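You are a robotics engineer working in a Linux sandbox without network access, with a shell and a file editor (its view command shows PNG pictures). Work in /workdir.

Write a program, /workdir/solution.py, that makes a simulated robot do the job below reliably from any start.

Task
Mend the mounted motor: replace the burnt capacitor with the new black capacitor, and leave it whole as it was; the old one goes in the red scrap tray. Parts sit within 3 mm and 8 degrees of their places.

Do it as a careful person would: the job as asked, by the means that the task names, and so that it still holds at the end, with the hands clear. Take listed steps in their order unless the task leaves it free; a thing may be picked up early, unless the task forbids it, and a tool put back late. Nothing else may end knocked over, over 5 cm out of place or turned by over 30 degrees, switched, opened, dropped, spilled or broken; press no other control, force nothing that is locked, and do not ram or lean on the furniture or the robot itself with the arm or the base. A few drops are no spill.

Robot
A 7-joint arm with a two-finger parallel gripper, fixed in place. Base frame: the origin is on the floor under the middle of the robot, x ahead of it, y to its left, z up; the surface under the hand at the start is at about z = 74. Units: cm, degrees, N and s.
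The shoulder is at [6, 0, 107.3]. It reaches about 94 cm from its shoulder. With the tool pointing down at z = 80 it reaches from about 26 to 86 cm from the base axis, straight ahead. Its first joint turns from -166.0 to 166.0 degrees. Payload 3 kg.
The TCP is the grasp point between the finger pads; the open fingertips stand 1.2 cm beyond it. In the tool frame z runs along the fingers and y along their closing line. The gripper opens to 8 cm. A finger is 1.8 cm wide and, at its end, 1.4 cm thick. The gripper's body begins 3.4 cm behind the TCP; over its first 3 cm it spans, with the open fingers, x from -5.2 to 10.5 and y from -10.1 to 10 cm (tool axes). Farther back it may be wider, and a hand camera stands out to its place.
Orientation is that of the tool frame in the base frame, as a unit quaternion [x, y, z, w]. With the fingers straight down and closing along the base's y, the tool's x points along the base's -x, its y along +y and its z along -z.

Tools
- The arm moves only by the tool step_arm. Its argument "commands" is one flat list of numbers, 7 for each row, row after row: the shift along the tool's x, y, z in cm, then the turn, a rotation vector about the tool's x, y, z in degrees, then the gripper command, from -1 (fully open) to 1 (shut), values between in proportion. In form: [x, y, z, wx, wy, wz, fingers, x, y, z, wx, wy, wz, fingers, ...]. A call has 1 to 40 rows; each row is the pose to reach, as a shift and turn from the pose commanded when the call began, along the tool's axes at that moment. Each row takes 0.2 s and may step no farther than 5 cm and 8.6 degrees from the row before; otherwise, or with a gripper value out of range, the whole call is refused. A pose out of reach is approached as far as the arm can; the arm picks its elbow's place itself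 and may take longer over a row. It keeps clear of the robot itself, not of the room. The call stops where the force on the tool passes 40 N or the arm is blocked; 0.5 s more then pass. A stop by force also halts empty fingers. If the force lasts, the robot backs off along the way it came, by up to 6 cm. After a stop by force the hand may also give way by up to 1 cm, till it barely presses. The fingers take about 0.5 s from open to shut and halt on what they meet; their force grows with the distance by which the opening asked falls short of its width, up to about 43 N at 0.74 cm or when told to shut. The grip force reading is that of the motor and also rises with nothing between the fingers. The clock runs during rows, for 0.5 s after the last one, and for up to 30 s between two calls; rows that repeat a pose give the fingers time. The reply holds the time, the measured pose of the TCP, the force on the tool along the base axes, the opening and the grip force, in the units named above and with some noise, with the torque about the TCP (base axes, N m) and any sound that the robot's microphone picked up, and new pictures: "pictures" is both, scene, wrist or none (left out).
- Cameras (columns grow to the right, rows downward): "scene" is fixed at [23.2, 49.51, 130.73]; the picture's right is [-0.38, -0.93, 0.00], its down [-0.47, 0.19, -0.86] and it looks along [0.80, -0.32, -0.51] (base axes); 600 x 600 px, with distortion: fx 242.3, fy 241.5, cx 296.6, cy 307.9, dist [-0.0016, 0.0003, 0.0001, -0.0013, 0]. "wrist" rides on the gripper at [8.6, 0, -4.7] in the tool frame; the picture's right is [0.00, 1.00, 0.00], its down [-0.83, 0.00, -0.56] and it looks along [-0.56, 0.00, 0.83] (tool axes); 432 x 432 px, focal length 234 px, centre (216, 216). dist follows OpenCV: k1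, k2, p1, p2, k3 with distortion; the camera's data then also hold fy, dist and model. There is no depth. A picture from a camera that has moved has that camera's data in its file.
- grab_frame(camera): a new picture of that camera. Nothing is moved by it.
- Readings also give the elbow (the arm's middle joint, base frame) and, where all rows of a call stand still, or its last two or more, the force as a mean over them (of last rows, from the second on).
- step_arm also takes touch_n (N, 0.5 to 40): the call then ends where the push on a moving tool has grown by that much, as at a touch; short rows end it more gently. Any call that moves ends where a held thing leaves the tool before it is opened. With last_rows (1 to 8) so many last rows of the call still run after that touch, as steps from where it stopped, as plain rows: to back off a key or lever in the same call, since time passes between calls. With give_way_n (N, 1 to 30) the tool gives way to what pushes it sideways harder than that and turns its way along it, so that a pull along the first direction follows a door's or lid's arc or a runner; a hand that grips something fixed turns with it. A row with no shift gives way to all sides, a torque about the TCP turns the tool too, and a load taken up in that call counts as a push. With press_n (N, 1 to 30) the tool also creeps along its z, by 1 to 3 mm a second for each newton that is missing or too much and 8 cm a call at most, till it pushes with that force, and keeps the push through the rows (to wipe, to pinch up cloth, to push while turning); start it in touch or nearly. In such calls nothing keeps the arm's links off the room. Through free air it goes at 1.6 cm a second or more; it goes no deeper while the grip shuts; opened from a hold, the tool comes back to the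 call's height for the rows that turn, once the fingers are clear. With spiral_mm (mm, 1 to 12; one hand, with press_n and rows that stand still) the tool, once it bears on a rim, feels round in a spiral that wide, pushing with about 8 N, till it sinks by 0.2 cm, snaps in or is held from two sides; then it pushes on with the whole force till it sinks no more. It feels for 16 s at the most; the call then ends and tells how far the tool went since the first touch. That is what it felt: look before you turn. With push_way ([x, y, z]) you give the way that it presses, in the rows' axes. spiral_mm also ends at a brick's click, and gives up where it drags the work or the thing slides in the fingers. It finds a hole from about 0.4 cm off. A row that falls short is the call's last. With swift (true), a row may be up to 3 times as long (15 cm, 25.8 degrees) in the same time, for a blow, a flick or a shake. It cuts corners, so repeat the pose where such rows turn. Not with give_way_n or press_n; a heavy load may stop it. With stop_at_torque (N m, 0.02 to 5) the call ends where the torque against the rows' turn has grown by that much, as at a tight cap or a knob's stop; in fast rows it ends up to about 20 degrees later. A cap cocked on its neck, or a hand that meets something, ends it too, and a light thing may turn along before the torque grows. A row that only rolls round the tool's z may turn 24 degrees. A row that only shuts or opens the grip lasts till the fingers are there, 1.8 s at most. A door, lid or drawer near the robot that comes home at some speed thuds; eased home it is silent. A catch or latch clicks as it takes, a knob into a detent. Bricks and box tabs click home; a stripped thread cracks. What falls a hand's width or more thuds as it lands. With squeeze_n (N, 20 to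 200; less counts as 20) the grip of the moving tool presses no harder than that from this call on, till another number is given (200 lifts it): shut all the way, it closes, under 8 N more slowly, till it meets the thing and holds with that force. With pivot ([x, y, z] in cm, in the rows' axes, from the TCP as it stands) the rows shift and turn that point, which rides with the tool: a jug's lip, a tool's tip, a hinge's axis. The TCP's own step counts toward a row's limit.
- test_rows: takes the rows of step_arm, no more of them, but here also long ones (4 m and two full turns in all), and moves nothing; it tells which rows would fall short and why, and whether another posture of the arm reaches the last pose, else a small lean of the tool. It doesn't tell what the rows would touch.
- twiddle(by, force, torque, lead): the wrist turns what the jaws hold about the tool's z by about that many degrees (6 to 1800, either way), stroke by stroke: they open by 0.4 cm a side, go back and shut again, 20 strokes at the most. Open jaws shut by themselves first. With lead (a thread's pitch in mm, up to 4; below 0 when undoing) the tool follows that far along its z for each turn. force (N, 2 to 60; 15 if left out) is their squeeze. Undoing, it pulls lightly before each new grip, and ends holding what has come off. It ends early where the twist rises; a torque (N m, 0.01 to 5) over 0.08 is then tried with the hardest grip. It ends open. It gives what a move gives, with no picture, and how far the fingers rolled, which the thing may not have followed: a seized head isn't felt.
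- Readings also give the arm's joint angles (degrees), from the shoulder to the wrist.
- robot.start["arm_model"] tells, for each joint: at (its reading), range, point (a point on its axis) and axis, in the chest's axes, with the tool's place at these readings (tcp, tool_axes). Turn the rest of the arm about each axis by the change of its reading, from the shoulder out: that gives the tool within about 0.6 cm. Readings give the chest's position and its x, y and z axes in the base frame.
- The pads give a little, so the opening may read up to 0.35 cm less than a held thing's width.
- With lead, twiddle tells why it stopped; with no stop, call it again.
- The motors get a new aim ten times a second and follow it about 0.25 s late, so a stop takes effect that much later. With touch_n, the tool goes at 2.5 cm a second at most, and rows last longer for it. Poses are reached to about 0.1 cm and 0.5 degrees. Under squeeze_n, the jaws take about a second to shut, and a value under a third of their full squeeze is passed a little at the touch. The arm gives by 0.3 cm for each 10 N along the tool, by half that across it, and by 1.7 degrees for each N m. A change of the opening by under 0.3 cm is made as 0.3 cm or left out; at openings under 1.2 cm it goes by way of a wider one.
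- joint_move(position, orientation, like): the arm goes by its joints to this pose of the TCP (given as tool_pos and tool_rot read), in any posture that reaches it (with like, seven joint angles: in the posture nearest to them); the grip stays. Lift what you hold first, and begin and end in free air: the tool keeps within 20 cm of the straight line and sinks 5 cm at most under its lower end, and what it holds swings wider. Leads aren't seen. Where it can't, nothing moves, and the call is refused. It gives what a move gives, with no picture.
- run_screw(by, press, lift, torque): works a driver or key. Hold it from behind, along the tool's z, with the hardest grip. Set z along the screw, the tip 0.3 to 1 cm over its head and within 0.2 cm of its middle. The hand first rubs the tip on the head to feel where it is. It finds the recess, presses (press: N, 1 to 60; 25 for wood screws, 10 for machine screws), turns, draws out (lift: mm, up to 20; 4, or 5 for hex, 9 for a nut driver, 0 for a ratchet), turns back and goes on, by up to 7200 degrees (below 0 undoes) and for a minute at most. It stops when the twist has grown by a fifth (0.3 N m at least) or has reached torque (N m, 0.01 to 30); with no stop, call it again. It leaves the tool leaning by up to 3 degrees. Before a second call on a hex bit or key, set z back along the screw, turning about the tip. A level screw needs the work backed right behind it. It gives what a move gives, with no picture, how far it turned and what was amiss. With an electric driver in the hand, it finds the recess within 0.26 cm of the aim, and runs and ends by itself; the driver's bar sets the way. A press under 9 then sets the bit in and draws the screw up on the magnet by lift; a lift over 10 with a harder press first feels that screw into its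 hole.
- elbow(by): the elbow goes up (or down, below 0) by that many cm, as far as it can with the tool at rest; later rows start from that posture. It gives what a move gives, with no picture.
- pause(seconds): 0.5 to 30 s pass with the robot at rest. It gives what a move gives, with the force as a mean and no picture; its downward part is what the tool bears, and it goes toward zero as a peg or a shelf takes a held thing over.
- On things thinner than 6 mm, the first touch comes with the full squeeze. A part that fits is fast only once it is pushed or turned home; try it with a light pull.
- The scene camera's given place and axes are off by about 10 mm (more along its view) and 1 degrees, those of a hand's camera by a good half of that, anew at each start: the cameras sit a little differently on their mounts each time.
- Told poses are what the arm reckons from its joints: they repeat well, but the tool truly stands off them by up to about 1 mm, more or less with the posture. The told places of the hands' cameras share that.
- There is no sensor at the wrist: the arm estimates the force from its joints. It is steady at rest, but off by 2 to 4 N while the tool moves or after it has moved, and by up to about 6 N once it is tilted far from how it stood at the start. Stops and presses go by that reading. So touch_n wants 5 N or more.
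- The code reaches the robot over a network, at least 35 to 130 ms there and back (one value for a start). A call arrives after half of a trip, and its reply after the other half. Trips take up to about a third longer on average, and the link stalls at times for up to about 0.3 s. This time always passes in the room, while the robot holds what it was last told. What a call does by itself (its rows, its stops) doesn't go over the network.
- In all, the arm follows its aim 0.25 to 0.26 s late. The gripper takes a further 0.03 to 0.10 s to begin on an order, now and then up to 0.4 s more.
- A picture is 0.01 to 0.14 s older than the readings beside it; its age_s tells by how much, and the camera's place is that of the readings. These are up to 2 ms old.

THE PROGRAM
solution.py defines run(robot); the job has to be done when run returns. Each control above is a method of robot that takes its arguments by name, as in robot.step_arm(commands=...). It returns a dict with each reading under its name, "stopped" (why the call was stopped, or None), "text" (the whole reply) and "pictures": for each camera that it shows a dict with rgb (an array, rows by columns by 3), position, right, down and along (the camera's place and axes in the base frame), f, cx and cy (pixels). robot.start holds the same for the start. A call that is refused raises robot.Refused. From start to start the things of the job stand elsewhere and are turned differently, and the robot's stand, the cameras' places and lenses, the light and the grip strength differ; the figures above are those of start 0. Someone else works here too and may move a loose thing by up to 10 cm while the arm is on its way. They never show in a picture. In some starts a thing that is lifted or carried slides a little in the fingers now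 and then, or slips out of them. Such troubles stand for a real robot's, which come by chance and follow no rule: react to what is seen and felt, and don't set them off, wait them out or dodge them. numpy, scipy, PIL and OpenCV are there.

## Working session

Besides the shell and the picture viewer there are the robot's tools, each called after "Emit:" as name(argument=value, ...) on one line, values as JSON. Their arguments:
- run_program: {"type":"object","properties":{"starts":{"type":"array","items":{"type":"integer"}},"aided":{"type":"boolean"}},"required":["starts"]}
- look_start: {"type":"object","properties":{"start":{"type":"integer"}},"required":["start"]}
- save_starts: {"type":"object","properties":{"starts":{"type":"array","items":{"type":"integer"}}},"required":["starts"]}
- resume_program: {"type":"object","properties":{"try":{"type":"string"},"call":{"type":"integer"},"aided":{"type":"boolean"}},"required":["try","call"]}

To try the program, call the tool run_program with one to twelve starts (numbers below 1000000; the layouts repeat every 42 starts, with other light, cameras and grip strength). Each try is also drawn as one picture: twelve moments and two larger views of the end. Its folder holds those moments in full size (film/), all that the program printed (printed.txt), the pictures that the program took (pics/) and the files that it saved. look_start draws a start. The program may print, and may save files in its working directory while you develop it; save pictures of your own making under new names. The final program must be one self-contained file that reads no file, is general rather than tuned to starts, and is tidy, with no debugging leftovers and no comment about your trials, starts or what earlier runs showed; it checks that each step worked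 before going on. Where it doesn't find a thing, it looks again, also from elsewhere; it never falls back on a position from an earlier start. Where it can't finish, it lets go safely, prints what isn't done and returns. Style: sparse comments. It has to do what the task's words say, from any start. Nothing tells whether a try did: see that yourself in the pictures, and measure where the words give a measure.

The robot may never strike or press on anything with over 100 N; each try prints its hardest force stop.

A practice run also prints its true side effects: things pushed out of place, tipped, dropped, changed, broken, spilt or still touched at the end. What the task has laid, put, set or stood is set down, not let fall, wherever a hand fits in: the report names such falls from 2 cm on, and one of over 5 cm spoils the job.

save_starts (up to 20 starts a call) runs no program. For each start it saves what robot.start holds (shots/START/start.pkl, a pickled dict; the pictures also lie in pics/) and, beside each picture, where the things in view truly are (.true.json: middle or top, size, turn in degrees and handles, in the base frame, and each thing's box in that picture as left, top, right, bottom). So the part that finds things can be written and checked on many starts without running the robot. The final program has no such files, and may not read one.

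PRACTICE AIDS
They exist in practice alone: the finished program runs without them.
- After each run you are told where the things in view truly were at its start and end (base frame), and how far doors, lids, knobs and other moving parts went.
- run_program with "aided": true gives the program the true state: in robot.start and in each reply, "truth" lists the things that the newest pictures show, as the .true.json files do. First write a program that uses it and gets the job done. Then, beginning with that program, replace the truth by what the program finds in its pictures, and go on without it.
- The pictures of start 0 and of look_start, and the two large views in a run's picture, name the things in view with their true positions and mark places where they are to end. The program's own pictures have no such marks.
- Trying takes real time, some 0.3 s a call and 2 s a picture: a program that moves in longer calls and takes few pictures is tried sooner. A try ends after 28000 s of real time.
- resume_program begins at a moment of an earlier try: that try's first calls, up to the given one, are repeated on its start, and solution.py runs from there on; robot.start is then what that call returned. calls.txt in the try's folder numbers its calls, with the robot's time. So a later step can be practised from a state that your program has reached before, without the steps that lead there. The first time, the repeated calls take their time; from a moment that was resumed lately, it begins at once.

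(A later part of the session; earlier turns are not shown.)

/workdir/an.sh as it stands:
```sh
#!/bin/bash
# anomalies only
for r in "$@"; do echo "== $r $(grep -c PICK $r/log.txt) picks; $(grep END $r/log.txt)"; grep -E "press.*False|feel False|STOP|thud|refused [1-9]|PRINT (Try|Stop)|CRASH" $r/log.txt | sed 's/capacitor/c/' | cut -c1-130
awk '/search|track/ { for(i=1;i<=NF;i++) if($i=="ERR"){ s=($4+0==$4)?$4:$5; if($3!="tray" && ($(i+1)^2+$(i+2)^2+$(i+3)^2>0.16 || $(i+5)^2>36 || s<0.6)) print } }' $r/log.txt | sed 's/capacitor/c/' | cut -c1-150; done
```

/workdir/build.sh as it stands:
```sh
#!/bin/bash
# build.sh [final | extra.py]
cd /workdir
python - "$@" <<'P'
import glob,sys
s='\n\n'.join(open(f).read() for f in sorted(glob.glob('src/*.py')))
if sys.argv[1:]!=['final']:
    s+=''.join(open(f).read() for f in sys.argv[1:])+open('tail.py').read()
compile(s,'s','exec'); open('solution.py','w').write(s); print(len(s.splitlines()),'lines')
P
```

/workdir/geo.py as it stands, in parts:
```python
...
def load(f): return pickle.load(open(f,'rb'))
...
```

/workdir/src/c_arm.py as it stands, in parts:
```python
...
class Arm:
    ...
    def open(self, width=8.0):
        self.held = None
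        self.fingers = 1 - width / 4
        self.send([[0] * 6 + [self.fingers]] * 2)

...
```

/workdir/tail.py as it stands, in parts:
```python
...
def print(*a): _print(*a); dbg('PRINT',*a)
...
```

Emit:
run_program(starts=[90,97,98], aided=true)

```text
start 90: the program ran to its end; ended at 578 s after 357 calls; force stops 0; side effects: none; picture: runs/056_start90/film.png
truly, at the start (base frame, cm): new black capacitor middle [79.3, 24.5, 75.0], turned 53.0 degrees; grey capacitor cover middle [70.7, 34.0, 77.2], turned -90.0 degrees; scrap tray top [64.7, 48.9, 74.4], turned -71.0 degrees; red scrap tray middle [64.7, 48.9, 75.5], turned -71.0 degrees
truly, at the end (base frame, cm): grey capacitor cover middle [70.7, 34.0, 77.2], turned -90.0 degrees; burnt capacitor middle [65.5, 48.8, 75.4], turned -101.0 degrees; scrap tray top [64.7, 48.9, 74.4], turned -71.0 degrees; red scrap tray middle [64.7, 48.9, 75.5], turned -71.0 degrees; leaflet middle [99.6, 39.2, 87.3], turned -81.0 degrees; green plug middle [64.3, 10.1, 74.6], turned 90.0 degrees; green lead middle [76.2, 10.1, 74.3]; brown plug middle [64.3, 5.9, 74.6], turned 90.0 degrees; brown lead middle [76.2, 5.9, 74.3]; green plug middle [88.1, 10.1, 74.6], turned 90.0 degrees; yellow plug middle [64.3, 1.7, 74.6], turned 90.0 degrees; brown plug middle [88.1, 5.9, 74.6], turned 90.0 degrees; yellow lead middle [76.2, 1.6, 74.3]; yellow plug middle [88.1, 1.7, 74.6], turned 90.0 degrees; blue plug middle [64.3, -2.5, 74.6], turned 90.0 degrees; blue lead middle [76.2, -2.6, 74.3]
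solution.py:1402: RuntimeWarning: invalid value encountered in arcsin
  return '(%.2f %.2f %.2f|yaw %.1f tilt %.1f roll %.1f)'%(*T[:3,3],np.degrees(np.arctan2(-T[0,1],T[1,1])),np.degrees(np.arccos(np.clip(T[2,2],-1,1))),np.degrees(np.arcsin(T[2,1])))
The motor is mended and the burnt capacitor is in the tray.

start 97: the program ran to its end; ended at 515 s after 344 calls; force stops 0; side effects: none; picture: runs/056_start97/film.png
truly, at the start (base frame, cm): new black capacitor middle [45.6, 34.0, 75.0], turned -53.0 degrees; grey capacitor cover middle [60.7, 34.0, 77.2], turned -90.0 degrees; scrap tray top [64.8, 51.3, 74.4], turned -84.0 degrees; green plug middle [54.3, 10.1, 74.6], turned 90.0 degrees; brown plug middle [54.3, 5.9, 74.6], turned 90.0 degrees; yellow plug middle [54.3, 1.7, 74.6], turned 90.0 degrees; blue plug middle [54.3, -2.5, 74.6], turned 90.0 degrees; green lead middle [66.2, 10.1, 74.3]; brown lead middle [66.2, 5.9, 74.3]; yellow lead middle [66.2, 1.6, 74.3]
truly, at the end (base frame, cm): grey capacitor cover middle [60.7, 34.0, 77.2], turned -90.0 degrees; burnt capacitor middle [65.4, 51.3, 75.4], turned -84.0 degrees; scrap tray top [64.8, 51.3, 74.4], turned -84.0 degrees; red scrap tray middle [64.8, 51.3, 75.5], turned -84.0 degrees; leaflet middle [86.5, 47.2, 87.3], turned -83.0 degrees; green plug middle [54.3, 10.1, 74.6], turned 90.0 degrees; green lead middle [66.2, 10.1, 74.3]; brown plug middle [54.3, 5.9, 74.6], turned 90.0 degrees; brown lead middle [66.2, 5.9, 74.3]; green plug middle [78.1, 10.1, 74.6], turned 90.0 degrees; yellow plug middle [54.3, 1.7, 74.6], turned 90.0 degrees; brown plug middle [78.1, 5.9, 74.6], turned 90.0 degrees; yellow lead middle [66.2, 1.6, 74.3]; yellow plug middle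 [78.1, 1.7, 74.6], turned 90.0 degrees; blue plug middle [54.3, -2.5, 74.6], turned 90.0 degrees; blue lead middle [66.2, -2.5, 74.3]
The motor is mended and the burnt capacitor is in the tray.

start 98: the program ran to its end; ended at 489 s after 314 calls; force stops 0; side effects: none; picture: runs/056_start98/film.png
truly, at the start (base frame, cm): new black capacitor middle [48.1, 40.6, 75.0], turned -60.0 degrees; grey capacitor cover middle [60.7, 39.0, 77.2], turned -90.0 degrees; scrap tray top [76.2, 27.6, 74.4], turned 6.0 degrees; green plug middle [54.3, 15.1, 74.6], turned 90.0 degrees; brown plug middle [54.3, 10.9, 74.6], turned 90.0 degrees; yellow plug middle [54.3, 6.7, 74.6], turned 90.0 degrees; green lead middle [66.2, 15.1, 74.3]; blue plug middle [54.3, 2.5, 74.6], turned 90.0 degrees; brown lead middle [66.2, 10.9, 74.3]; yellow lead middle [66.2, 6.6, 74.3]; blue lead middle [66.2, 2.5, 74.3]; red scrap tray middle [76.2, 27.6, 75.5], turned 6.0 degrees; green plug middle [78.1, 15.1, 74.6], turned 90.0 degrees; brown plug middle [78.1, 10.9, 74.6], turned 90.0 degrees
truly, at the end (base frame, cm): grey capacitor cover middle [60.7, 39.0, 77.2], turned -90.0 degrees; burnt capacitor middle [76.6, 27.6, 75.4], turned -86.0 degrees; scrap tray top [76.2, 27.6, 74.4], turned 6.0 degrees; red scrap tray middle [76.2, 27.6, 75.5], turned 6.0 degrees; green plug middle [54.3, 15.1, 74.6], turned 90.0 degrees; green lead middle [66.2, 15.1, 74.3]; brown plug middle [54.3, 10.9, 74.6], turned 90.0 degrees; brown lead middle [66.2, 10.9, 74.3]; green plug middle [78.1, 15.1, 74.6], turned 90.0 degrees; leaflet middle [93.4, 52.5, 87.3], turned -90.0 degrees; yellow plug middle [54.3, 6.7, 74.6], turned 90.0 degrees; brown plug middle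 [78.1, 10.9, 74.6], turned 90.0 degrees; yellow lead middle [66.2, 6.6, 74.3]; yellow plug middle [78.1, 6.7, 74.6], turned 90.0 degrees; blue plug middle [54.3, 2.5, 74.6], turned 90.0 degrees; blue lead middle [66.2, 2.5, 74.3]
The motor is mended and the burnt capacitor is in the tray.
```

```bash
cd /workdir && sed -i 's/np.degrees(np.arcsin(T\[2,1\]))/np.degrees(np.arcsin(np.clip(T[2,1],-1,1)))/' tail.py && ./build.sh
```

```text
1445 lines
```

Emit:
run_program(starts=[99,100,102,104,105,107,108,109,110,111,112,113], aided=true)

```text
start 99: the program ran to its end; ended at 298 s after 206 calls; force stops 0; side effects: none; picture: runs/057_start99/film.png
truly, at the start (base frame, cm): new black capacitor middle [53.8, 26.4, 75.0], turned -14.0 degrees; grey capacitor cover middle [65.7, 29.0, 77.2], turned -90.0 degrees; scrap tray top [61.5, 44.7, 74.4], turned -69.0 degrees; blue plug middle [59.3, -7.5, 74.6], turned 90.0 degrees; yellow plug middle [59.3, -3.3, 74.6], turned 90.0 degrees; brown plug middle [59.3, 0.9, 74.6], turned 90.0 degrees; green plug middle [59.3, 5.1, 74.6], turned 90.0 degrees; blue lead middle [71.2, -7.5, 74.3]; yellow lead middle [71.2, -3.4, 74.3]
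truly, at the end (base frame, cm): grey capacitor cover middle [65.7, 29.0, 77.2], turned -90.0 degrees; burnt capacitor middle [62.4, 44.4, 75.4], turned -101.0 degrees; scrap tray top [61.5, 44.7, 74.4], turned -69.0 degrees; red scrap tray middle [61.5, 44.7, 75.5], turned -69.0 degrees; leaflet middle [90.4, 41.6, 87.3], turned -79.0 degrees; green plug middle [59.3, 5.1, 74.6], turned 90.0 degrees; green lead middle [71.2, 5.1, 74.3]; brown plug middle [59.3, 0.9, 74.6], turned 90.0 degrees; brown lead middle [71.2, 0.9, 74.3]; green plug middle [83.1, 5.1, 74.6], turned 90.0 degrees; yellow plug middle [59.3, -3.3, 74.6], turned 90.0 degrees; brown plug middle [83.1, 0.9, 74.6], turned 90.0 degrees; yellow lead middle [71.2, -3.4, 74.3]; yellow plug middle [83.1, -3.3, 74.6], turned 90.0 degrees; blue plug middle [59.3, -7.5, 74.6], turned 90.0 degrees; blue lead middle [71.2, -7.5, 74.3]
The motor is mended and the burnt capacitor is in the tray.

start 100: the program ran to its end; ended at 454 s after 279 calls; force stops 0; side effects: none; picture: runs/057_start100/film.png
truly, at the start (base frame, cm): new black capacitor middle [52.8, 20.0, 75.0], turned -133.0 degrees; grey capacitor cover middle [65.7, 29.0, 77.2], turned -90.0 degrees; scrap tray top [68.6, 42.2, 74.4], turned -121.0 degrees; green plug middle [59.3, 5.1, 74.6], turned 90.0 degrees; brown plug middle [59.3, 0.9, 74.6], turned 90.0 degrees
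truly, at the end (base frame, cm): grey capacitor cover middle [65.7, 29.0, 77.2], turned -90.0 degrees; burnt capacitor middle [67.8, 42.3, 75.4], turned -91.0 degrees; scrap tray top [68.6, 42.2, 74.4], turned -121.0 degrees; red scrap tray middle [68.6, 42.2, 75.5], turned -121.0 degrees; green plug middle [59.3, 5.1, 74.6], turned 90.0 degrees; green lead middle [71.2, 5.1, 74.3]; leaflet middle [94.7, 44.4, 87.3], turned -96.0 degrees; brown plug middle [59.3, 0.9, 74.6], turned 90.0 degrees; brown lead middle [71.2, 0.9, 74.3]; green plug middle [83.1, 5.1, 74.6], turned 90.0 degrees; yellow plug middle [59.3, -3.3, 74.6], turned 90.0 degrees; brown plug middle [83.1, 0.9, 74.6], turned 90.0 degrees; yellow lead middle [71.2, -3.4, 74.3]; blue plug middle [59.3, -7.5, 74.6], turned 90.0 degrees; blue lead middle [71.2, -7.5, 74.3]
Trying again: the new capacitor is not where it was.
The motor is mended and the burnt capacitor is in the tray.

start 102: the program ran to its end; ended at 291 s after 205 calls; force stops 0; side effects: none; picture: runs/057_start102/film.png
truly, at the start (base frame, cm): new black capacitor middle [72.2, 20.4, 75.0], turned 105.0 degrees; grey capacitor cover middle [60.7, 34.0, 77.2], turned -90.0 degrees; scrap tray top [58.5, 46.4, 74.4], turned -82.0 degrees; yellow plug middle [54.3, 1.7, 74.6], turned 90.0 degrees; blue plug middle [54.3, -2.5, 74.6], turned 90.0 degrees; brown plug middle [54.3, 5.9, 74.6], turned 90.0 degrees; green plug middle [54.3, 10.1, 74.6], turned 90.0 degrees; yellow lead middle [66.2, 1.6, 74.3]; blue lead middle [66.2, -2.5, 74.3]; brown lead middle [66.2, 5.9, 74.3]; green lead middle [66.2, 10.1, 74.3]; yellow plug middle [78.1, 1.7, 74.6], turned 90.0 degrees; blue plug middle [78.1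, -2.5, 74.6], turned 90.0 degrees; brown plug middle [78.1, 5.9, 74.6], turned 90.0 degrees; green plug middle [78.1, 10.1, 74.6], turned 90.0 degrees
truly, at the end (base frame, cm): grey capacitor cover middle [60.7, 34.0, 77.2], turned -90.0 degrees; burnt capacitor middle [57.5, 46.2, 75.4], turned -81.0 degrees; scrap tray top [58.5, 46.4, 74.4], turned -82.0 degrees; red scrap tray middle [58.5, 46.4, 75.5], turned -82.0 degrees; leaflet middle [88.6, 42.7, 87.3], turned -88.0 degrees; green plug middle [54.3, 10.1, 74.6], turned 90.0 degrees; green lead middle [66.2, 10.1, 74.3]; brown plug middle [54.3, 5.9, 74.6], turned 90.0 degrees; brown lead middle [66.2, 5.9, 74.3]; green plug middle [78.1, 10.1, 74.6], turned 90.0 degrees; yellow plug middle [54.3, 1.7, 74.6], turned 90.0 degrees; brown plug middle [78.1, 5.9, 74.6], turned 90.0 degrees; yellow lead middle [66.2, 1.6, 74.3]; yellow plug middle [78.1, 1.7, 74.6], turned 90.0 degrees; blue plug middle [54.3, -2.5, 74.6], turned 90.0 degrees; blue lead middle [66.2, -2.5, 74.3]
The motor is mended and the burnt capacitor is in the tray.

start 104: the program ran to its end; ended at 300 s after 206 calls; force stops 0; side effects: none; picture: runs/057_start104/film.png
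truly, at the start (base frame, cm): new black capacitor middle [44.0, 18.2, 75.0], turned -116.0 degrees; grey capacitor cover middle [60.7, 34.0, 77.2], turned -90.0 degrees; scrap tray top [56.8, 47.0, 74.4], turned -70.0 degrees
truly, at the end (base frame, cm): grey capacitor cover middle [60.7, 34.0, 77.2], turned -90.0 degrees; burnt capacitor middle [57.6, 46.8, 75.4], turned -99.0 degrees; scrap tray top [56.8, 47.0, 74.4], turned -70.0 degrees; red scrap tray middle [56.8, 47.0, 75.5], turned -70.0 degrees; leaflet middle [84.4, 35.7, 87.3], turned -95.0 degrees; green plug middle [54.3, 10.1, 74.6], turned 90.0 degrees; green lead middle [66.2, 10.1, 74.3]; brown plug middle [54.3, 5.9, 74.6], turned 90.0 degrees; brown lead middle [66.2, 5.9, 74.3]; green plug middle [78.1, 10.1, 74.6], turned 90.0 degrees; yellow plug middle [54.3, 1.7, 74.6], turned 90.0 degrees; brown plug middle [78.1, 5.9, 74.6], turned 90.0 degrees; yellow lead middle [66.2, 1.6, 74.3]; yellow plug middle [78.1, 1.7, 74.6], turned 90.0 degrees; blue plug middle [54.3, -2.5, 74.6], turned 90.0 degrees; blue lead middle [66.2, -2.6, 74.3]
The motor is mended and the burnt capacitor is in the tray.

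start 105: the program ran to its end; ended at 351 s after 246 calls; force stops 0; side effects: none; picture: runs/057_start105/film.png
truly, at the start (base frame, cm): new black capacitor middle [51.5, 30.0, 75.0], turned -100.0 degrees; grey capacitor cover middle [70.7, 29.0, 77.2], turned -90.0 degrees; scrap tray top [72.7, 40.7, 74.4], turned -87.0 degrees
truly, at the end (base frame, cm): grey capacitor cover middle [70.7, 29.0, 77.2], turned -90.0 degrees; burnt capacitor middle [71.6, 40.6, 75.4], turned -87.0 degrees; scrap tray top [72.7, 40.7, 74.4], turned -87.0 degrees; red scrap tray middle [72.7, 40.7, 75.5], turned -87.0 degrees; green plug middle [64.3, 5.1, 74.6], turned 90.0 degrees; green lead middle [76.2, 5.1, 74.3]; brown plug middle [64.3, 0.9, 74.6], turned 90.0 degrees; brown lead middle [76.2, 0.9, 74.3]; green plug middle [88.1, 5.1, 74.6], turned 90.0 degrees; leaflet middle [101.7, 43.7, 87.3], turned -92.0 degrees; yellow plug middle [64.3, -3.3, 74.6], turned 90.0 degrees; brown plug middle [88.1, 0.9, 74.6], turned 90.0 degrees; yellow lead middle [76.2, -3.4, 74.3]; yellow plug middle [88.1, -3.3, 74.6], turned 90.0 degrees; blue plug middle [64.3, -7.5, 74.6], turned 90.0 degrees; blue lead middle [76.2, -7.6, 74.3]
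Trying again: the cover is not where it was.
The motor is mended and the burnt capacitor is in the tray.

start 107: the program ran to its end; ended at 318 s after 231 calls; force stops 0; side effects: none; picture: runs/057_start107/film.png
truly, at the start (base frame, cm): new black capacitor middle [52.7, 25.7, 75.0], turned -94.0 degrees; grey capacitor cover middle [60.7, 29.0, 77.2], turned -90.0 degrees; scrap tray top [58.3, 44.2, 74.4], turned -57.0 degrees; brown plug middle [54.3, 0.9, 74.6], turned 90.0 degrees; green plug middle [54.3, 5.1, 74.6], turned 90.0 degrees; yellow plug middle [54.3, -3.3, 74.6], turned 90.0 degrees; blue plug middle [54.3, -7.5, 74.6], turned 90.0 degrees; brown lead middle [66.2, 0.9, 74.3]; green lead middle [66.2, 5.1, 74.3]; yellow lead middle [66.2, -3.4, 74.3]; blue lead middle [66.2, -7.5, 74.3]; brown plug middle [78.1, 0.9, 74.6], turned 90.0 degrees; green plug middle [78.1, 5.1, 74.6], turned 90.0 degrees; yellow plug middle [78.1, -3.3, 74.6], turned 90.0 degrees; blue plug middle [78.1, -7.5, 74.6], turned 90.0 degrees
truly, at the end (base frame, cm): grey capacitor cover middle [60.7, 29.0, 77.2], turned -90.0 degrees; burnt capacitor middle [58.5, 44.5, 75.4], turned -84.0 degrees; scrap tray top [58.3, 44.2, 74.4], turned -57.0 degrees; red scrap tray middle [58.3, 44.2, 75.5], turned -57.0 degrees; leaflet middle [88.1, 39.1, 87.3], turned -82.0 degrees; green plug middle [54.3, 5.1, 74.6], turned 90.0 degrees; green lead middle [66.2, 5.1, 74.3]; brown plug middle [54.3, 0.9, 74.6], turned 90.0 degrees; brown lead middle [66.2, 0.9, 74.3]; green plug middle [78.1, 5.1, 74.6], turned 90.0 degrees; yellow plug middle [54.3, -3.3, 74.6], turned 90.0 degrees; brown plug middle [78.1, 0.9, 74.6], turned 90.0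 degrees; yellow lead middle [66.2, -3.4, 74.3]; blue plug middle [54.3, -7.5, 74.6], turned 90.0 degrees; blue lead middle [66.2, -7.5, 74.3]
Trying again: the arm was held up on its way.
The motor is mended and the burnt capacitor is in the tray.

start 108: the program ran to its end; ended at 443 s after 298 calls; force stops 0; side effects: none; picture: runs/057_start108/film.png
truly, at the start (base frame, cm): new black capacitor middle [62.7, 5.2, 75.0], turned -70.0 degrees; grey capacitor cover middle [70.7, 24.0, 77.2], turned -90.0 degrees; scrap tray top [51.0, 26.6, 74.4], turned -162.0 degrees; yellow plug middle [64.3, -8.3, 74.6], turned 90.0 degrees; blue plug middle [64.3, -12.5, 74.6], turned 90.0 degrees; brown plug middle [64.3, -4.1, 74.6], turned 90.0 degrees
truly, at the end (base frame, cm): grey capacitor cover middle [70.7, 24.0, 77.2], turned -90.0 degrees; burnt capacitor middle [51.5, 26.4, 75.4], turned -131.0 degrees; scrap tray top [51.0, 26.6, 74.4], turned -162.0 degrees; red scrap tray middle [51.0, 26.6, 75.5], turned -162.0 degrees; green plug middle [64.3, 0.1, 74.6], turned 90.0 degrees; green lead middle [76.2, 0.1, 74.3]; leaflet middle [101.2, 29.8, 87.3], turned -92.0 degrees; brown plug middle [64.3, -4.1, 74.6], turned 90.0 degrees; brown lead middle [76.2, -4.1, 74.3]; green plug middle [88.1, 0.1, 74.6], turned 90.0 degrees; yellow plug middle [64.3, -8.3, 74.6], turned 90.0 degrees; brown plug middle [88.1, -4.1, 74.6], turned 90.0 degrees; yellow lead middle [76.2, -8.4, 74.3]; yellow plug middle [88.1, -8.3, 74.6], turned 90.0 degrees; blue plug middle [64.3, -12.5, 74.6], turned 90.0 degrees; blue lead middle [76.2, -12.5, 74.3]
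Trying again: the part slipped out of the fingers.
Trying again: the part slipped out of the fingers.
The motor is mended and the burnt capacitor is in the tray.

start 109: the program ran to its end; ended at 599 s after 408 calls; force stops 0; side effects: none; picture: runs/057_start109/film.png
truly, at the start (base frame, cm): new black capacitor middle [70.2, 12.8, 75.0], turned 111.0 degrees; grey capacitor cover middle [60.7, 24.0, 77.2], turned -90.0 degrees; scrap tray top [62.9, 40.3, 74.4], turned -104.0 degrees; blue plug middle [54.3, -12.5, 74.6], turned 90.0 degrees; yellow plug middle [54.3, -8.3, 74.6], turned 90.0 degrees; brown plug middle [54.3, -4.1, 74.6], turned 90.0 degrees; green plug middle [54.3, 0.1, 74.6], turned 90.0 degrees; blue lead middle [66.2, -12.6, 74.3]; yellow lead middle [66.2, -8.4, 74.3]
truly, at the end (base frame, cm): grey capacitor cover middle [60.7, 24.0, 77.2], turned -90.0 degrees; burnt capacitor middle [62.3, 40.1, 75.4], turned -70.0 degrees; scrap tray top [62.9, 40.3, 74.4], turned -104.0 degrees; red scrap tray middle [62.9, 40.3, 75.5], turned -104.0 degrees; leaflet middle [87.4, 28.4, 87.3], turned -93.0 degrees; green lead middle [66.2, 0.1, 74.3]; brown lead middle [66.2, -4.1, 74.3]; green plug middle [78.1, 0.1, 74.6], turned 90.0 degrees; brown plug middle [78.1, -4.1, 74.6], turned 90.0 degrees; yellow plug middle [78.1, -8.3, 74.6], turned 90.0 degrees
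Trying again: the part slipped out of the fingers.
Trying again: the part slipped out of the fingers.
Trying again: the fingers closed to 2.89 cm instead of 3.9 cm.
Trying again: the part slipped out of the fingers.
Trying again: the arm was held up on its way.
The motor is mended and the burnt capacitor is in the tray.

start 110: the program ran to its end; ended at 331 s after 231 calls; force stops 0; side effects: none; picture: runs/057_start110/film.png
truly, at the start (base frame, cm): new black capacitor middle [54.9, 14.8, 75.0], turned -8.0 degrees; grey capacitor cover middle [60.7, 34.0, 77.2], turned -90.0 degrees; scrap tray top [44.0, 38.6, 74.4], turned 143.0 degrees
truly, at the end (base frame, cm): grey capacitor cover middle [60.7, 34.0, 77.2], turned -90.0 degrees; burnt capacitor middle [45.3, 38.6, 75.4], turned -98.0 degrees; scrap tray top [44.0, 38.6, 74.4], turned 143.0 degrees; red scrap tray middle [44.0, 38.6, 75.5], turned 143.0 degrees; leaflet middle [87.6, 36.0, 87.3], turned -100.0 degrees; green plug middle [54.3, 10.1, 74.6], turned 90.0 degrees; green lead middle [66.2, 10.1, 74.3]; brown plug middle [54.3, 5.9, 74.6], turned 90.0 degrees; brown lead middle [66.2, 5.9, 74.3]; green plug middle [78.1, 10.1, 74.6], turned 90.0 degrees; yellow plug middle [54.3, 1.7, 74.6], turned 90.0 degrees; brown plug middle [78.1, 5.9, 74.6], turned 90.0 degrees; yellow lead middle [66.2, 1.6, 74.3]; yellow plug middle [78.1, 1.7, 74.6], turned 90.0 degrees; blue plug middle [54.3, -2.5, 74.6], turned 90.0 degrees; blue lead middle [66.2, -2.6, 74.3]
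Trying again: the new capacitor is not where it was.
The motor is mended and the burnt capacitor is in the tray.

start 111: the program ran to its end; ended at 265 s after 180 calls; force stops 0; side effects: none; picture: runs/057_start111/film.png
truly, at the start (base frame, cm): new black capacitor middle [48.9, 12.6, 75.0], turned 95.0 degrees; grey capacitor cover middle [60.7, 29.0, 77.2], turned -90.0 degrees; scrap tray top [54.2, 44.1, 74.4], turned -114.0 degrees; green plug middle [54.3, 5.1, 74.6], turned 90.0 degrees; brown plug middle [54.3, 0.9, 74.6], turned 90.0 degrees; red scrap tray middle [54.2, 44.1, 75.5], turned -114.0 degrees; yellow plug middle [54.3, -3.3, 74.6], turned 90.0 degrees
truly, at the end (base frame, cm): grey capacitor cover middle [60.7, 29.0, 77.2], turned -90.0 degrees; burnt capacitor middle [54.9, 44.1, 75.4], turned -83.0 degrees; scrap tray top [54.2, 44.1, 74.4], turned -114.0 degrees; red scrap tray middle [54.2, 44.1, 75.5], turned -114.0 degrees; leaflet middle [88.1, 30.5, 87.3], turned -86.0 degrees; green plug middle [54.3, 5.1, 74.6], turned 90.0 degrees; green lead middle [66.2, 5.1, 74.3]; brown plug middle [54.3, 0.9, 74.6], turned 90.0 degrees; brown lead middle [66.2, 0.9, 74.3]; green plug middle [78.1, 5.1, 74.6], turned 90.0 degrees; yellow plug middle [54.3, -3.3, 74.6], turned 90.0 degrees; brown plug middle [78.1, 0.9, 74.6], turned 90.0 degrees; yellow lead middle [66.2, -3.4, 74.3]; blue plug middle [54.3, -7.5, 74.6], turned 90.0 degrees; blue lead middle [66.2, -7.6, 74.3]
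The motor is mended and the burnt capacitor is in the tray.

start 112: the program ran to its end; ended at 278 s after 201 calls; force stops 0; side effects: none; picture: runs/057_start112/film.png
truly, at the start (base frame, cm): new black capacitor middle [54.7, 20.4, 75.0], turned -145.0 degrees; grey capacitor cover middle [70.7, 24.0, 77.2], turned -90.0 degrees; scrap tray top [69.9, 41.7, 74.4], turned -103.0 degrees; green plug middle [64.3, 0.1, 74.6], turned 90.0 degrees
truly, at the end (base frame, cm): grey capacitor cover middle [70.7, 24.0, 77.2], turned -90.0 degrees; burnt capacitor middle [68.9, 42.2, 75.4], turned -118.0 degrees; scrap tray top [70.0, 41.8, 74.4], turned -103.0 degrees; leaflet middle [93.1, 32.3, 87.3], turned -82.0 degrees; red scrap tray middle [70.0, 41.8, 75.5], turned -103.0 degrees; green plug middle [64.3, 0.1, 74.6], turned 90.0 degrees; green lead middle [76.2, 0.1, 74.3]; brown plug middle [64.3, -4.1, 74.6], turned 90.0 degrees; brown lead middle [76.2, -4.1, 74.3]; green plug middle [88.1, 0.1, 74.6], turned 90.0 degrees; yellow plug middle [64.3, -8.3, 74.6], turned 90.0 degrees; brown plug middle [88.1, -4.1, 74.6], turned 90.0 degrees; yellow lead middle [76.2, -8.4, 74.3]; yellow plug middle [88.1, -8.3, 74.6], turned 90.0 degrees; blue plug middle [64.3, -12.5, 74.6], turned 90.0 degrees; blue lead middle [76.2, -12.5, 74.3]
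The motor is mended and the burnt capacitor is in the tray.

start 113: the program ran to its end; ended at 420 s after 293 calls; force stops 0; side effects: none; picture: runs/057_start113/film.png
truly, at the start (base frame, cm): new black capacitor middle [75.8, 14.8, 75.0], turned -113.0 degrees; grey capacitor cover middle [70.7, 29.0, 77.2], turned -90.0 degrees; scrap tray top [68.6, 41.2, 74.4], turned -113.0 degrees; green plug middle [64.3, 5.1, 74.6], turned 90.0 degrees; brown plug middle [64.3, 0.9, 74.6], turned 90.0 degrees; yellow plug middle [64.3, -3.3, 74.6], turned 90.0 degrees; blue plug middle [64.3, -7.5, 74.6], turned 90.0 degrees; green lead middle [76.2, 5.1, 74.3]; brown lead middle [76.2, 0.9, 74.3]; yellow lead middle [76.2, -3.4, 74.3]; blue lead middle [76.2, -7.5, 74.3]
truly, at the end (base frame, cm): grey capacitor cover middle [70.7, 29.0, 77.2], turned -90.0 degrees; burnt capacitor middle [67.8, 41.2, 75.4], turned -81.0 degrees; scrap tray top [68.6, 41.2, 74.4], turned -113.0 degrees; red scrap tray middle [68.6, 41.2, 75.5], turned -113.0 degrees; green plug middle [64.3, 5.1, 74.6], turned 90.0 degrees; green lead middle [76.2, 5.1, 74.3]; leaflet middle [98.6, 40.2, 87.3], turned -84.0 degrees; brown plug middle [64.3, 0.9, 74.6], turned 90.0 degrees; brown lead middle [76.2, 0.9, 74.3]; green plug middle [88.1, 5.1, 74.6], turned 90.0 degrees; yellow plug middle [64.3, -3.3, 74.6], turned 90.0 degrees; yellow lead middle [76.2, -3.4, 74.3]; brown plug middle [88.1, 0.9, 74.6], turned 90.0 degrees; yellow plug middle [88.1, -3.3, 74.6], turned 90.0 degrees; blue plug middle [64.3, -7.5, 74.6], turned 90.0 degrees; blue lead middle [76.2, -7.5, 74.3]
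Trying again: the part slipped out of the fingers.
Trying again: the part slipped out of the fingers.
The motor is mended and the burnt capacitor is in the tray.
```

```bash
cd /workdir && ./an.sh runs/057_*; grep -B6 -A3 "held up" runs/057_start107/log.txt runs/057_start109/log.txt -h | cut -c1-170
```

```text
== runs/057_start100 7 picks;  453.5 END cpu 89
  44.4 PRINT Trying again: the new c is not where it was.
 296.9   press (28,) {'spiral_mm': 3} False (-0.91 0.02 4.90|-0.1 -14.5 -0.7) [1.2, 1.1, 1.1] 3: it sank and bears again, or is he
 301.2   press (30, 12) {} False (-0.92 0.03 4.87|0.0 -15.1 -0.6) [-8.9, -4.6, 28.8]  
 304.2   press (30, 12) {} False (-0.95 0.02 4.86|0.0 -15.6 -0.4) [-2.2, -3.5, 30.1]  
 307.1   press (30, 12) {} False (-0.97 0.01 4.83|-0.0 -16.1 -0.1) [4.6, 2.3, 29.5]  
 310.1   press (30, 12) {} False (-0.99 0.01 4.82|-0.0 -16.0 -0.1) [4.3, 2.2, 28.6]  
 313.1   press (30, 12) {} False (-1.00 -0.00 4.80|-0.0 -15.9 -0.1) [2.7, 0.4, 30.0]  
 337.9   press (28,) {'spiral_mm': 3} False (-0.90 0.02 4.81|-0.0 -14.0 -0.0) [2.2, 0.0, 1.6] 3: it sank and bears again, or is he
 341.9   press (30, 12) {} False (-0.92 0.02 4.80|-0.1 -14.6 0.1) [-7.5, -4.0, 29.7]  
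 344.9   press (30, 12) {} False (-0.95 0.01 4.78|0.0 -15.2 0.3) [0.3, -0.8, 29.2]  
 347.9   press (30, 12) {} False (-0.98 -0.01 4.78|0.0 -15.3 0.6) [1.8, 0.9, 28.8]  
 350.9   press (30, 12) {} False (-1.00 -0.01 4.76|-0.0 -15.6 0.7) [4.8, 1.8, 29.3]  
 353.8   press (30, 12) {} False (-1.01 -0.02 4.76|-0.0 -15.4 0.7) [1.7, 0.9, 29.7]  
 377.1   press (28,) {'spiral_mm': 4} False (-0.86 0.06 4.70|-1.9 -13.0 -0.6) [0.8, 1.3, -0.2] 3: it sank and bears again, or is h
 381.3   press (30, 12) {} False (-0.87 0.06 4.68|-1.8 -13.4 -0.5) [-8.4, -5.2, 29.0]  
 384.2   press (30, 12) {} False (-0.91 0.06 4.66|-1.7 -14.1 -0.3) [-2.5, -1.5, 30.2]  
 387.3   press (30, 12) {} False (-0.95 0.05 4.65|-1.7 -14.4 -0.0) [3.1, 1.4, 30.1]  
 390.3   press (30, 12) {} False (-0.98 0.05 4.63|-1.5 -14.4 0.1) [4.9, 2.7, 29.5]  
 393.2   press (30, 12) {} False (-0.99 0.05 4.63|-1.4 -14.2 0.2) [4.3, 1.7, 29.6]  
  44.4   track new c -0.38 (-23.79 -1.63 0.98|yaw 0.9 tilt 90.0 roll 0.0) d 12.68 44.0 ERR -11.21 -0.48 -0.03 tilt 0.0 v 8
 224.0   track burnt c 0.36 (2.85 13.30 6.16|yaw -2.7 tilt 27.9 roll 0.3) d 0.11 1.6 ERR -0.01 0.04 0.05 tilt -0.1 v 34
 275.0   track new c 1.30 (0.16 -0.01 4.96|yaw -178.9 tilt 12.6 roll -1.7) d 0.34 12.7 ERR 0.09 0.04 -0.29 tilt 12.6 v 41
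 277.9   track new c 1.24 (-0.04 0.04 5.41|yaw -177.2 tilt 0.0 roll 0.4) d 0.11 2.4 ERR -0.00 0.08 -0.26 tilt -13.0 v 42
 280.3   track new c 1.31 (0.20 -0.02 4.69|yaw 178.0 tilt 0.0 roll 0.0) d 0.15 1.9 ERR 0.13 0.02 -0.27 tilt -13.0 v 43
 296.9   track new c 0.96 (-0.65 0.09 3.71|yaw -177.5 tilt 1.7 roll 0.3) d 0.29 0.0 ERR -0.10 0.13 -0.36 tilt -13.3 v 44
 317.9   track new c 0.79 (-0.86 0.05 3.70|yaw 180.0 tilt 2.0 roll 0.5) d 0.15 2.2 ERR -0.31 0.09 -0.36 tilt -13.0 v 45
 320.6   track new c 1.31 (-0.37 0.02 4.53|yaw -179.7 tilt 1.9 roll 0.5) d 0.49 0.0 ERR 0.18 0.06 -0.33 tilt -13.1 v 46
 337.9   track new c 1.01 (-0.64 0.10 3.74|yaw -177.9 tilt 2.0 roll -1.7) d 0.33 1.8 ERR -0.19 0.16 -0.32 tilt -11.0 v 47
 358.9   track new c 0.89 (-0.66 0.09 3.69|yaw -176.8 tilt 2.4 roll -2.1) d 0.04 0.0 ERR -0.22 0.16 -0.37 tilt -11.6 v 48
 361.6   track new c 1.30 (-0.45 0.07 4.62|yaw -176.7 tilt 1.2 roll -0.2) d 0.22 1.2 ERR 0.00 0.12 -0.24 tilt -12.8 v 49
 377.1   track new c 0.88 (-0.40 0.06 3.66|yaw -179.5 tilt 0.0 roll 0.5) d 0.04 0.0 ERR 0.04 0.00 -0.40 tilt -12.0 v 50
 398.0   track new c 0.71 (-0.99 0.13 3.34|yaw -178.1 tilt 25.1 roll 0.3) d 0.60 25.5 ERR -0.75 0.06 -0.58 tilt 12.1 v 51
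 406.0   track new c 0.72 (0.09 -0.10 3.40|yaw 176.3 tilt 0.0 roll 0.0) d 0.13 3.7 ERR 0.43 -0.15 -0.76 tilt -9.0 v 53
 431.8   track cover 0.59 (0.08 0.03 5.03|yaw -0.1 tilt 0.0 roll 0.2) d 0.00 0.0 ERR 0.02 0.08 0.02 tilt 0.0 v 57
== runs/057_start102 6 picks;  290.9 END cpu 61
== runs/057_start104 6 picks;  300.4 END cpu 56
== runs/057_start105 7 picks;  350.7 END cpu 82
 274.2 PRINT Trying again: the cover is not where it was.
 274.2   track cover -0.59 (-8.81 0.15 2.36|yaw 0.5 tilt 0.0 roll 0.0) d 2.98 0.7 ERR 3.57 4.50 0.05 tilt 0.0 v 43
== runs/057_start107 6 picks;  317.7 END cpu 60
  17.2 PICK new c block hand (-8.38 -3.29 1.58|175.7 4.0 0.0) off [0.62 0.   0.  ] w 3.8 5.6 refused 3 cpu 0.6
 232.3 PRINT Trying again: the arm was held up on its way.
 252.2   press (28,) {'spiral_mm': 3} False (-0.38 -0.17 5.72|0.2 -4.8 1.9) [1.5, 0.0, -1.3] 3: it sank and bears again, or is hel
== runs/057_start108 8 picks;  442.8 END cpu 96
  82.7 PICK new c block hand (-17.56 -17.92 1.92|2.8 54.0 -0.0) off [ 0.88 -0.    1.29] w 3.8 5.6 refused 1 cpu 0.4
 144.0 PRINT Trying again: the part slipped out of the fingers.
 247.9 PRINT Trying again: the part slipped out of the fingers.
 369.2   press (28,) {'spiral_mm': 3} False (0.20 0.03 4.66|-0.0 1.0 -1.4) [-0.5, 2.2, -0.2] 3: it sank and bears again, or is hel
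 373.2   press (30, 12) {} False (0.25 0.01 4.63|0.1 0.6 -0.9) [-11.9, -5.1, 29.0]  
 376.2   press (30, 12) {} False (0.23 -0.00 4.61|-0.0 0.1 -0.7) [-3.5, -0.9, 29.0]  
== runs/057_start109 12 picks;  599.1 END cpu 143
 138.8 PRINT Trying again: the part slipped out of the fingers.
 288.9 PRINT Trying again: the part slipped out of the fingers.
 345.0 PRINT Trying again: the fingers closed to 2.89 cm instead of 3.9 cm.
 444.7 PRINT Trying again: the part slipped out of the fingers.
 496.9   feel False left 1.52 (-3.71 -12.55 4.76|1.2 -40.9 -0.2) [-3.3, 2.8, 2.2] 3: the force on the tool changed by as much as w
 500.3   press (10,) {'spiral_mm': 4} False (-3.52 -12.50 3.95|0.8 -42.2 0.0) [-2.9, 2.3, -0.2] 3: it sank and bears again, or is 
 530.3 PRINT Trying again: the arm was held up on its way.
  62.2   track new c 1.10 (-16.94 0.05 2.49|yaw -180.0 tilt 97.5 roll 0.0) d 0.19 7.4 ERR -0.04 0.12 -0.13 tilt 7.5 v 10
  64.9   track new c 0.78 (-16.91 0.08 1.85|yaw -179.6 tilt 90.2 roll 0.1) d 0.06 0.0 ERR 0.08 0.15 -0.13 tilt 7.2 v 11
== runs/057_start110 7 picks;  330.9 END cpu 70
  54.0 PRINT Trying again: the new c is not where it was.
== runs/057_start111 5 picks;  265.3 END cpu 52
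  64.0   feel False left 1.56 (-3.89 -12.50 4.73|-0.7 -40.7 1.2) [-0.9, 1.8, 0.9] 3: the force on the tool changed by as much as w
  70.1   press (10,) {'spiral_mm': 4} False (-3.61 -12.46 3.92|-0.8 -41.8 0.7) [-0.7, 3.6, 0.1] 3: it sank and bears again, or is 
== runs/057_start112 6 picks;  277.5 END cpu 55
 138.3 PICK burnt c tray hand (0.00 0.00 4.33|0.0 0.0 0.0) off [0.   0.   0.93] w 3.8 5.6 refused 1 cpu 0.3
== runs/057_start113 9 picks;  420.4 END cpu 92
  91.9 PRINT Trying again: the part slipped out of the fingers.
 293.2 PRINT Trying again: the part slipped out of the fingers.
 325.7 PICK cover seat hand (-15.54 3.29 2.78|-32.3 -32.0 0.0) off [0.8  0.   1.46] w 5.6 7.3999999999999995 refused 1 cpu 0.5
 342.4   track cover 0.52 (-14.33 2.56 1.98|yaw -31.4 tilt 90.0 roll 0.0) d 0.04 0.9 ERR -0.03 0.05 -0.02 tilt 0.0 v 52
== runs/057_start99 6 picks;  298.4 END cpu 54
  57.0   track new c 1.46 (-19.19 -8.86 2.49|yaw 179.3 tilt 90.0 roll -1.0) d 0.13 0.0 ERR -0.32 0.12 -0.21 tilt 1.0 v 10
 199.3 PICK new capacitor seat hand (-3.08 -12.53 3.53|-2.9 0.0 0.0) off [0.   0.   0.93] w 3.8 5.6 refused 0 cpu 0.1
 215.8   track new capacitor 2.03 (-3.06 -12.53 2.60|yaw 177.4 tilt 0.0 roll 0.0) d 0.02 0.3 ERR -0.10 -0.01 0.13 tilt 0.0 v 33
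 217.5   track new capacitor 2.15 (-3.11 -12.52 2.60|yaw 177.3 tilt 0.0 roll 0.0) d 0.05 0.1 ERR -0.15 0.00 0.13 tilt 0.0 v 34
 220.1   feel True left 0.05 (-3.09 -12.54 3.58|-2.5 0.2 0.3) [1.2, -0.3, 1.1]  
 224.5   shut 3.72 [24.2, 30.1, -5.6, 127.4, 6.6, 22.8, 15.8]
 226.3 PLACE new capacitor seat (0.00 0.00 3.40|yaw 180.0 tilt 0.0 roll 0.0) hand (-0.01 -0.00 4.36|-0.0 0.0 0.0) cpu 0.0
 232.3 PRINT Trying again: the arm was held up on its way.
 233.7 PLACE new capacitor seat (0.00 0.00 3.40|yaw 180.0 tilt 0.0 roll 0.0) hand (-0.01 -0.00 4.36|-0.0 0.0 0.0) cpu 0.0
 236.7   carried (-0.01 -0.05 6.33|0.1 -0.3 -0.1) bottom 3.1
 236.7   track new capacitor 1.76 (0.00 0.03 4.32|yaw -178.3 tilt 2.6 roll 0.1) d 1.07 3.3 ERR -0.06 0.05 0.06 tilt -2.4 v 35
--
 510.1 PICK new capacitor seat hand (-2.99 -12.39 3.53|-0.3 0.0 0.0) off [0.   0.   0.93] w 3.8 5.6 refused 0 cpu 0.1
 514.4   track new capacitor 2.32 (-2.99 -12.40 2.60|yaw 179.7 tilt 0.0 roll 0.0) d 0.01 0.0 ERR -0.05 0.07 0.07 tilt 0.0 v 74
 516.0   track new capacitor 2.33 (-3.01 -12.39 2.60|yaw 179.4 tilt 0.0 roll 0.0) d 0.02 0.3 ERR -0.07 0.07 0.07 tilt 0.0 v 75
 518.5   feel True left 0.08 (-3.08 -12.41 3.49|-0.8 0.2 -0.1) [-1.6, 1.5, 0.6]  
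 522.7   shut 3.81 [27.1, 29.8, -12.5, 129.3, 15.3, 22.2, 2.5]
 524.5 PLACE new capacitor seat (0.00 0.00 3.40|yaw 180.0 tilt 0.0 roll 0.0) hand (0.08 -0.01 4.33|-0.0 0.0 0.0) cpu 0.0
 530.3 PRINT Trying again: the arm was held up on its way.
 531.7 PLACE new capacitor seat (0.00 0.00 3.40|yaw 180.0 tilt 0.0 roll 0.0) hand (0.08 -0.01 4.33|-0.0 0.0 0.0) cpu 0.0
 534.6   carried (0.03 -0.07 6.28|-0.0 0.0 0.2) bottom 3.0
 534.6   track new capacitor 2.05 (-0.03 -0.01 4.49|yaw 179.6 tilt 0.0 roll -0.1) d 0.86 0.0 ERR -0.08 0.06 0.06 tilt 0.0 v 76
```

```bash
cd /workdir && awk '$1>250' runs/057_start100/log.txt | grep -v "press (30" | cut -c1-210; python - <<'E'
import pickle
d=pickle.load(open('runs/057_start100/log.pkl','rb'))
for k in range(39,len(d['log'])):
    v=d['log'][k]; t=v['truth'].get('new black capacitor')
    print(k,v['name'],v['t'],t and {a:t[a] for a in t if a in('centre','tilt','yaw','_n')})
E
```

```text
 259.5   track new capacitor 2.06 (-3.01 -12.50 2.60|yaw 178.1 tilt 0.0 roll 0.0) d 0.01 0.2 ERR 0.04 0.04 0.04 tilt 0.0 v 39
 261.1   track new capacitor 2.25 (-3.06 -12.50 2.60|yaw 179.5 tilt 0.0 roll 0.0) d 0.05 1.4 ERR -0.01 0.04 0.04 tilt 0.0 v 40
 263.8   feel True left 0.05 (-3.06 -12.53 3.56|-0.3 -0.2 -0.2) [1.4, 0.4, 0.6]  
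 266.3   shut 3.8 [21.7, 35.4, -5.1, 116.7, 6.2, 28.1, 12.7]
 268.1 PLACE new capacitor seat (0.00 0.00 3.40|yaw 180.0 tilt 0.0 roll 0.0) hand (0.00 -0.00 4.37|-0.0 0.0 0.0) cpu 0.0
 275.0   carried (-0.03 -0.04 6.23|-0.2 0.0 0.0) bottom 2.8
 275.0   track new capacitor 1.30 (0.16 -0.01 4.96|yaw -178.9 tilt 12.6 roll -1.7) d 0.34 12.7 ERR 0.09 0.04 -0.29 tilt 12.6 v 41
 275.0 PLACE new capacitor seat (0.00 0.00 3.40|yaw 180.0 tilt 0.0 roll 0.0) hand (-0.40 0.00 4.63|-1.3 -12.6 -1.4) cpu 0.0
 277.9   carried (-0.38 -0.01 6.61|-1.3 -12.8 -1.2) bottom 3.0
 277.9   track new capacitor 1.24 (-0.04 0.04 5.41|yaw -177.2 tilt 0.0 roll 0.4) d 0.11 2.4 ERR -0.00 0.08 -0.26 tilt -13.0 v 42
 280.3   feel True left 0.02 (-0.31 -0.04 5.93|-4.0 -12.6 -0.8) [1.8, 0.8, 0.8]  
 280.3   track new capacitor 1.31 (0.20 -0.02 4.69|yaw 178.0 tilt 0.0 roll 0.0) d 0.15 1.9 ERR 0.13 0.02 -0.27 tilt -13.0 v 43
 296.9   press (28,) {'spiral_mm': 3} False (-0.91 0.02 4.90|-0.1 -14.5 -0.7) [1.2, 1.1, 1.1] 3: it sank and bears again, or is held from two sides; the c 
 296.9   track new capacitor 0.96 (-0.65 0.09 3.71|yaw -177.5 tilt 1.7 roll 0.3) d 0.29 0.0 ERR -0.10 0.13 -0.36 tilt -13.3 v 44
 317.9   track new capacitor 0.79 (-0.86 0.05 3.70|yaw 180.0 tilt 2.0 roll 0.5) d 0.15 2.2 ERR -0.31 0.09 -0.36 tilt -13.0 v 45
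 320.6   track new capacitor 1.31 (-0.37 0.02 4.53|yaw -179.7 tilt 1.9 roll 0.5) d 0.49 0.0 ERR 0.18 0.06 -0.33 tilt -13.1 v 46
 337.9   press (28,) {'spiral_mm': 3} False (-0.90 0.02 4.81|-0.0 -14.0 -0.0) [2.2, 0.0, 1.6] 3: it sank and bears again, or is held from two sides; the c 
 337.9   track new capacitor 1.01 (-0.64 0.10 3.74|yaw -177.9 tilt 2.0 roll -1.7) d 0.33 1.8 ERR -0.19 0.16 -0.32 tilt -11.0 v 47
 358.9   track new capacitor 0.89 (-0.66 0.09 3.69|yaw -176.8 tilt 2.4 roll -2.1) d 0.04 0.0 ERR -0.22 0.16 -0.37 tilt -11.6 v 48
 361.6   track new capacitor 1.30 (-0.45 0.07 4.62|yaw -176.7 tilt 1.2 roll -0.2) d 0.22 1.2 ERR 0.00 0.12 -0.24 tilt -12.8 v 49
 377.1   press (28,) {'spiral_mm': 4} False (-0.86 0.06 4.70|-1.9 -13.0 -0.6) [0.8, 1.3, -0.2] 3: it sank and bears again, or is held from two sides; the c 
 377.1   track new capacitor 0.88 (-0.40 0.06 3.66|yaw -179.5 tilt 0.0 roll 0.5) d 0.04 0.0 ERR 0.04 0.00 -0.40 tilt -12.0 v 50
 398.0   track new capacitor 0.71 (-0.99 0.13 3.34|yaw -178.1 tilt 25.1 roll 0.3) d 0.60 25.5 ERR -0.75 0.06 -0.58 tilt 12.1 v 51
 401.4     letgo 1.28
 401.4     letgo -0.10
 401.4     letgo 0.01
 406.0   track new capacitor 0.72 (0.09 -0.10 3.40|yaw 176.3 tilt 0.0 roll 0.0) d 0.13 3.7 ERR 0.43 -0.15 -0.76 tilt -9.0 v 53
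 406.0 PICK cover seat hand (-9.39 3.01 3.30|-0.5 0.0 0.0) off [0.   0.   0.94] w 5.6 7.3999999999999995 refused 0 cpu 0.5
 411.1   track cover 1.12 (-9.38 2.99 2.36|yaw -0.7 tilt 0.0 roll 0.0) d 0.03 0.2 ERR 0.06 0.02 0.05 tilt 0.0 v 54
 412.7   track cover 1.13 (-9.36 3.00 2.36|yaw -0.4 tilt 0.0 roll 0.0) d 0.02 0.2 ERR 0.07 0.04 0.05 tilt 0.0 v 55
 415.7   feel True left 0.10 (-9.34 2.90 3.31|-0.6 -0.1 0.2) [1.6, 0.5, 1.8]  
 420.0   shut 5.6 [36.6, 36.5, -3.9, 115.1, 4.7, 28.7, 29.7]
 421.4 PLACE cover seat (0.00 0.00 3.15|yaw 0.0 tilt 0.0 roll 0.0) hand (0.00 0.02 4.11|0.0 0.0 0.0) cpu 0.0
 428.3   carried (0.02 0.03 8.84|0.2 0.1 -0.1) bottom 5.5
 428.3   track cover 0.75 (-0.04 0.07 7.87|yaw 0.3 tilt 0.0 roll 0.2) d 0.10 0.0 ERR -0.00 0.01 -0.04 tilt 0.0 v 56
 431.8   feel True left 0.06 (0.13 0.01 6.03|-0.3 0.1 -0.1) [1.3, 2.4, -0.1]  
 431.8   track cover 0.59 (0.08 0.03 5.03|yaw -0.1 tilt 0.0 roll 0.2) d 0.00 0.0 ERR 0.02 0.08 0.02 tilt 0.0 v 57
 438.8   press (28,) {'spiral_mm': 3} True (0.01 -0.00 4.08|0.2 -0.3 -0.6) [4.7, -0.6, -6.2] 3: it sank and bears again, or is held from two sides; the c snap
 441.6     letgo 1.15
 441.6     letgo -0.24
 441.6     letgo 0.21
 446.0   track cover 0.89 (0.06 0.06 3.15|yaw 0.2 tilt 0.0 roll 0.0) d 0.08 0.2 ERR 0.09 0.10 -0.06 tilt 0.0 v 59
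 448.9   track burnt capacitor 1.00 (1.57 13.28 1.46|yaw 179.3 tilt 89.7 roll -2.1) d 0.05 0.3 ERR -0.05 0.02 0.04 tilt -0.3 v 60
 451.6   track cover 1.02 (0.02 0.04 3.15|yaw -0.1 tilt 0.0 roll 0.0) d 0.05 0.1 ERR 0.05 0.09 -0.06 tilt 0.0 v 61
 453.5 PRINT The motor is mended and the burnt capacitor is in the tray.
 453.5 END cpu 89
39 take 259.5 {'centre': [62.7, 16.5, 76.1], 'yaw': 88.0, 'tilt': 0, '_n': 39}
40 take 261.1 {'centre': [62.7, 16.5, 76.1], 'yaw': 88.0, 'tilt': 0, '_n': 40}
41 put 275.0 {'centre': [65.7, 29.0, 78.8], 'yaw': 90.0, 'tilt': 0, '_n': 41}
42 put 277.9 {'centre': [65.7, 29.0, 79.2], 'yaw': 88.0, 'tilt': 13, '_n': 42}
43 line_up 280.3 {'centre': [65.8, 29.0, 78.5], 'yaw': 86.0, 'tilt': 13, '_n': 43}
44 within 296.9 {'centre': [65.2, 29.0, 77.6], 'yaw': 90.0, 'tilt': 15, '_n': 44}
45 within 317.9 {'centre': [65.2, 29.0, 77.6], 'yaw': 90.0, 'tilt': 15, '_n': 45}
46 line_up 320.6 {'centre': [65.2, 29.0, 78.4], 'yaw': 90.0, 'tilt': 15, '_n': 46}
47 within 337.9 {'centre': [65.3, 29.0, 77.6], 'yaw': 90.0, 'tilt': 13, '_n': 47}
48 within 358.9 {'centre': [65.3, 29.0, 77.6], 'yaw': 90.0, 'tilt': 14, '_n': 48}
49 line_up 361.6 {'centre': [65.3, 29.0, 78.4], 'yaw': 90.0, 'tilt': 14, '_n': 49}
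50 within 377.1 {'centre': [65.3, 29.1, 77.6], 'yaw': 90.0, 'tilt': 12, '_n': 50}
51 within 398.0 {'centre': [65.3, 29.1, 77.5], 'yaw': 90.0, 'tilt': 13, '_n': 51}
52 let_go 401.4 {'centre': [65.4, 29.1, 77.7], 'yaw': 90.0, 'tilt': 9, '_n': 52}
53 put 406.0 {'centre': [65.4, 29.1, 77.7], 'yaw': 90.0, 'tilt': 9, '_n': 53}
54 take 411.1 {'centre': [65.4, 29.1, 77.7], 'yaw': 90.0, 'tilt': 9, '_n': 54}
55 take 412.7 {'centre': [65.4, 29.1, 77.7], 'yaw': 90.0, 'tilt': 9, '_n': 55}
56 put 428.3 {'centre': [66.0, 29.0, 77.6], 'yaw': 90.0, 'tilt': 8, '_n': 56}
57 line_up 431.8 {'centre': [66.0, 29.0, 77.6], 'yaw': 90.0, 'tilt': 8, '_n': 57}
58 let_go 441.6 {'centre': [65.7, 29.0, 77.3], 'yaw': 90.0, 'tilt': 0, '_n': 58}
59 put 446.0 {'centre': [65.7, 29.0, 77.3], 'yaw': 90.0, 'tilt': 0, '_n': 59}
60 look_at 448.9 {'centre': [65.7, 29.0, 77.3], 'yaw': 90.0, 'tilt': 0, '_n': 60}
61 inspect 451.6 {'centre': [65.7, 29.0, 77.3], 'yaw': 90.0, 'tilt': 0, '_n': 61}
```

```bash
cd /workdir && cat tmp/v1.py; python tmp/v1.py "[('057_start100',41),('057_start100',42),('057_start100',43),('057_start100',44),('057_start100',51),('057_start100',53)]" "new capacitor"
```

```text
exec(open('/workdir/dev.py').read())
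ims=[]; P={p.name:p for p in make_parts()}
for r,k in eval(sys.argv[1]):
    d=loadrun(r); e=d['log'][k]; v=View(e['pic'],e['w'],d['mount']); im=bgr(v)
    for n,T in e['poses'].items():
        if T is not None and n in sys.argv[2:]: wire(im,v,P[n],T)
    ims.append(tag(im,r+' '+str(k)))
show(ims,min(3,len(ims)))
```

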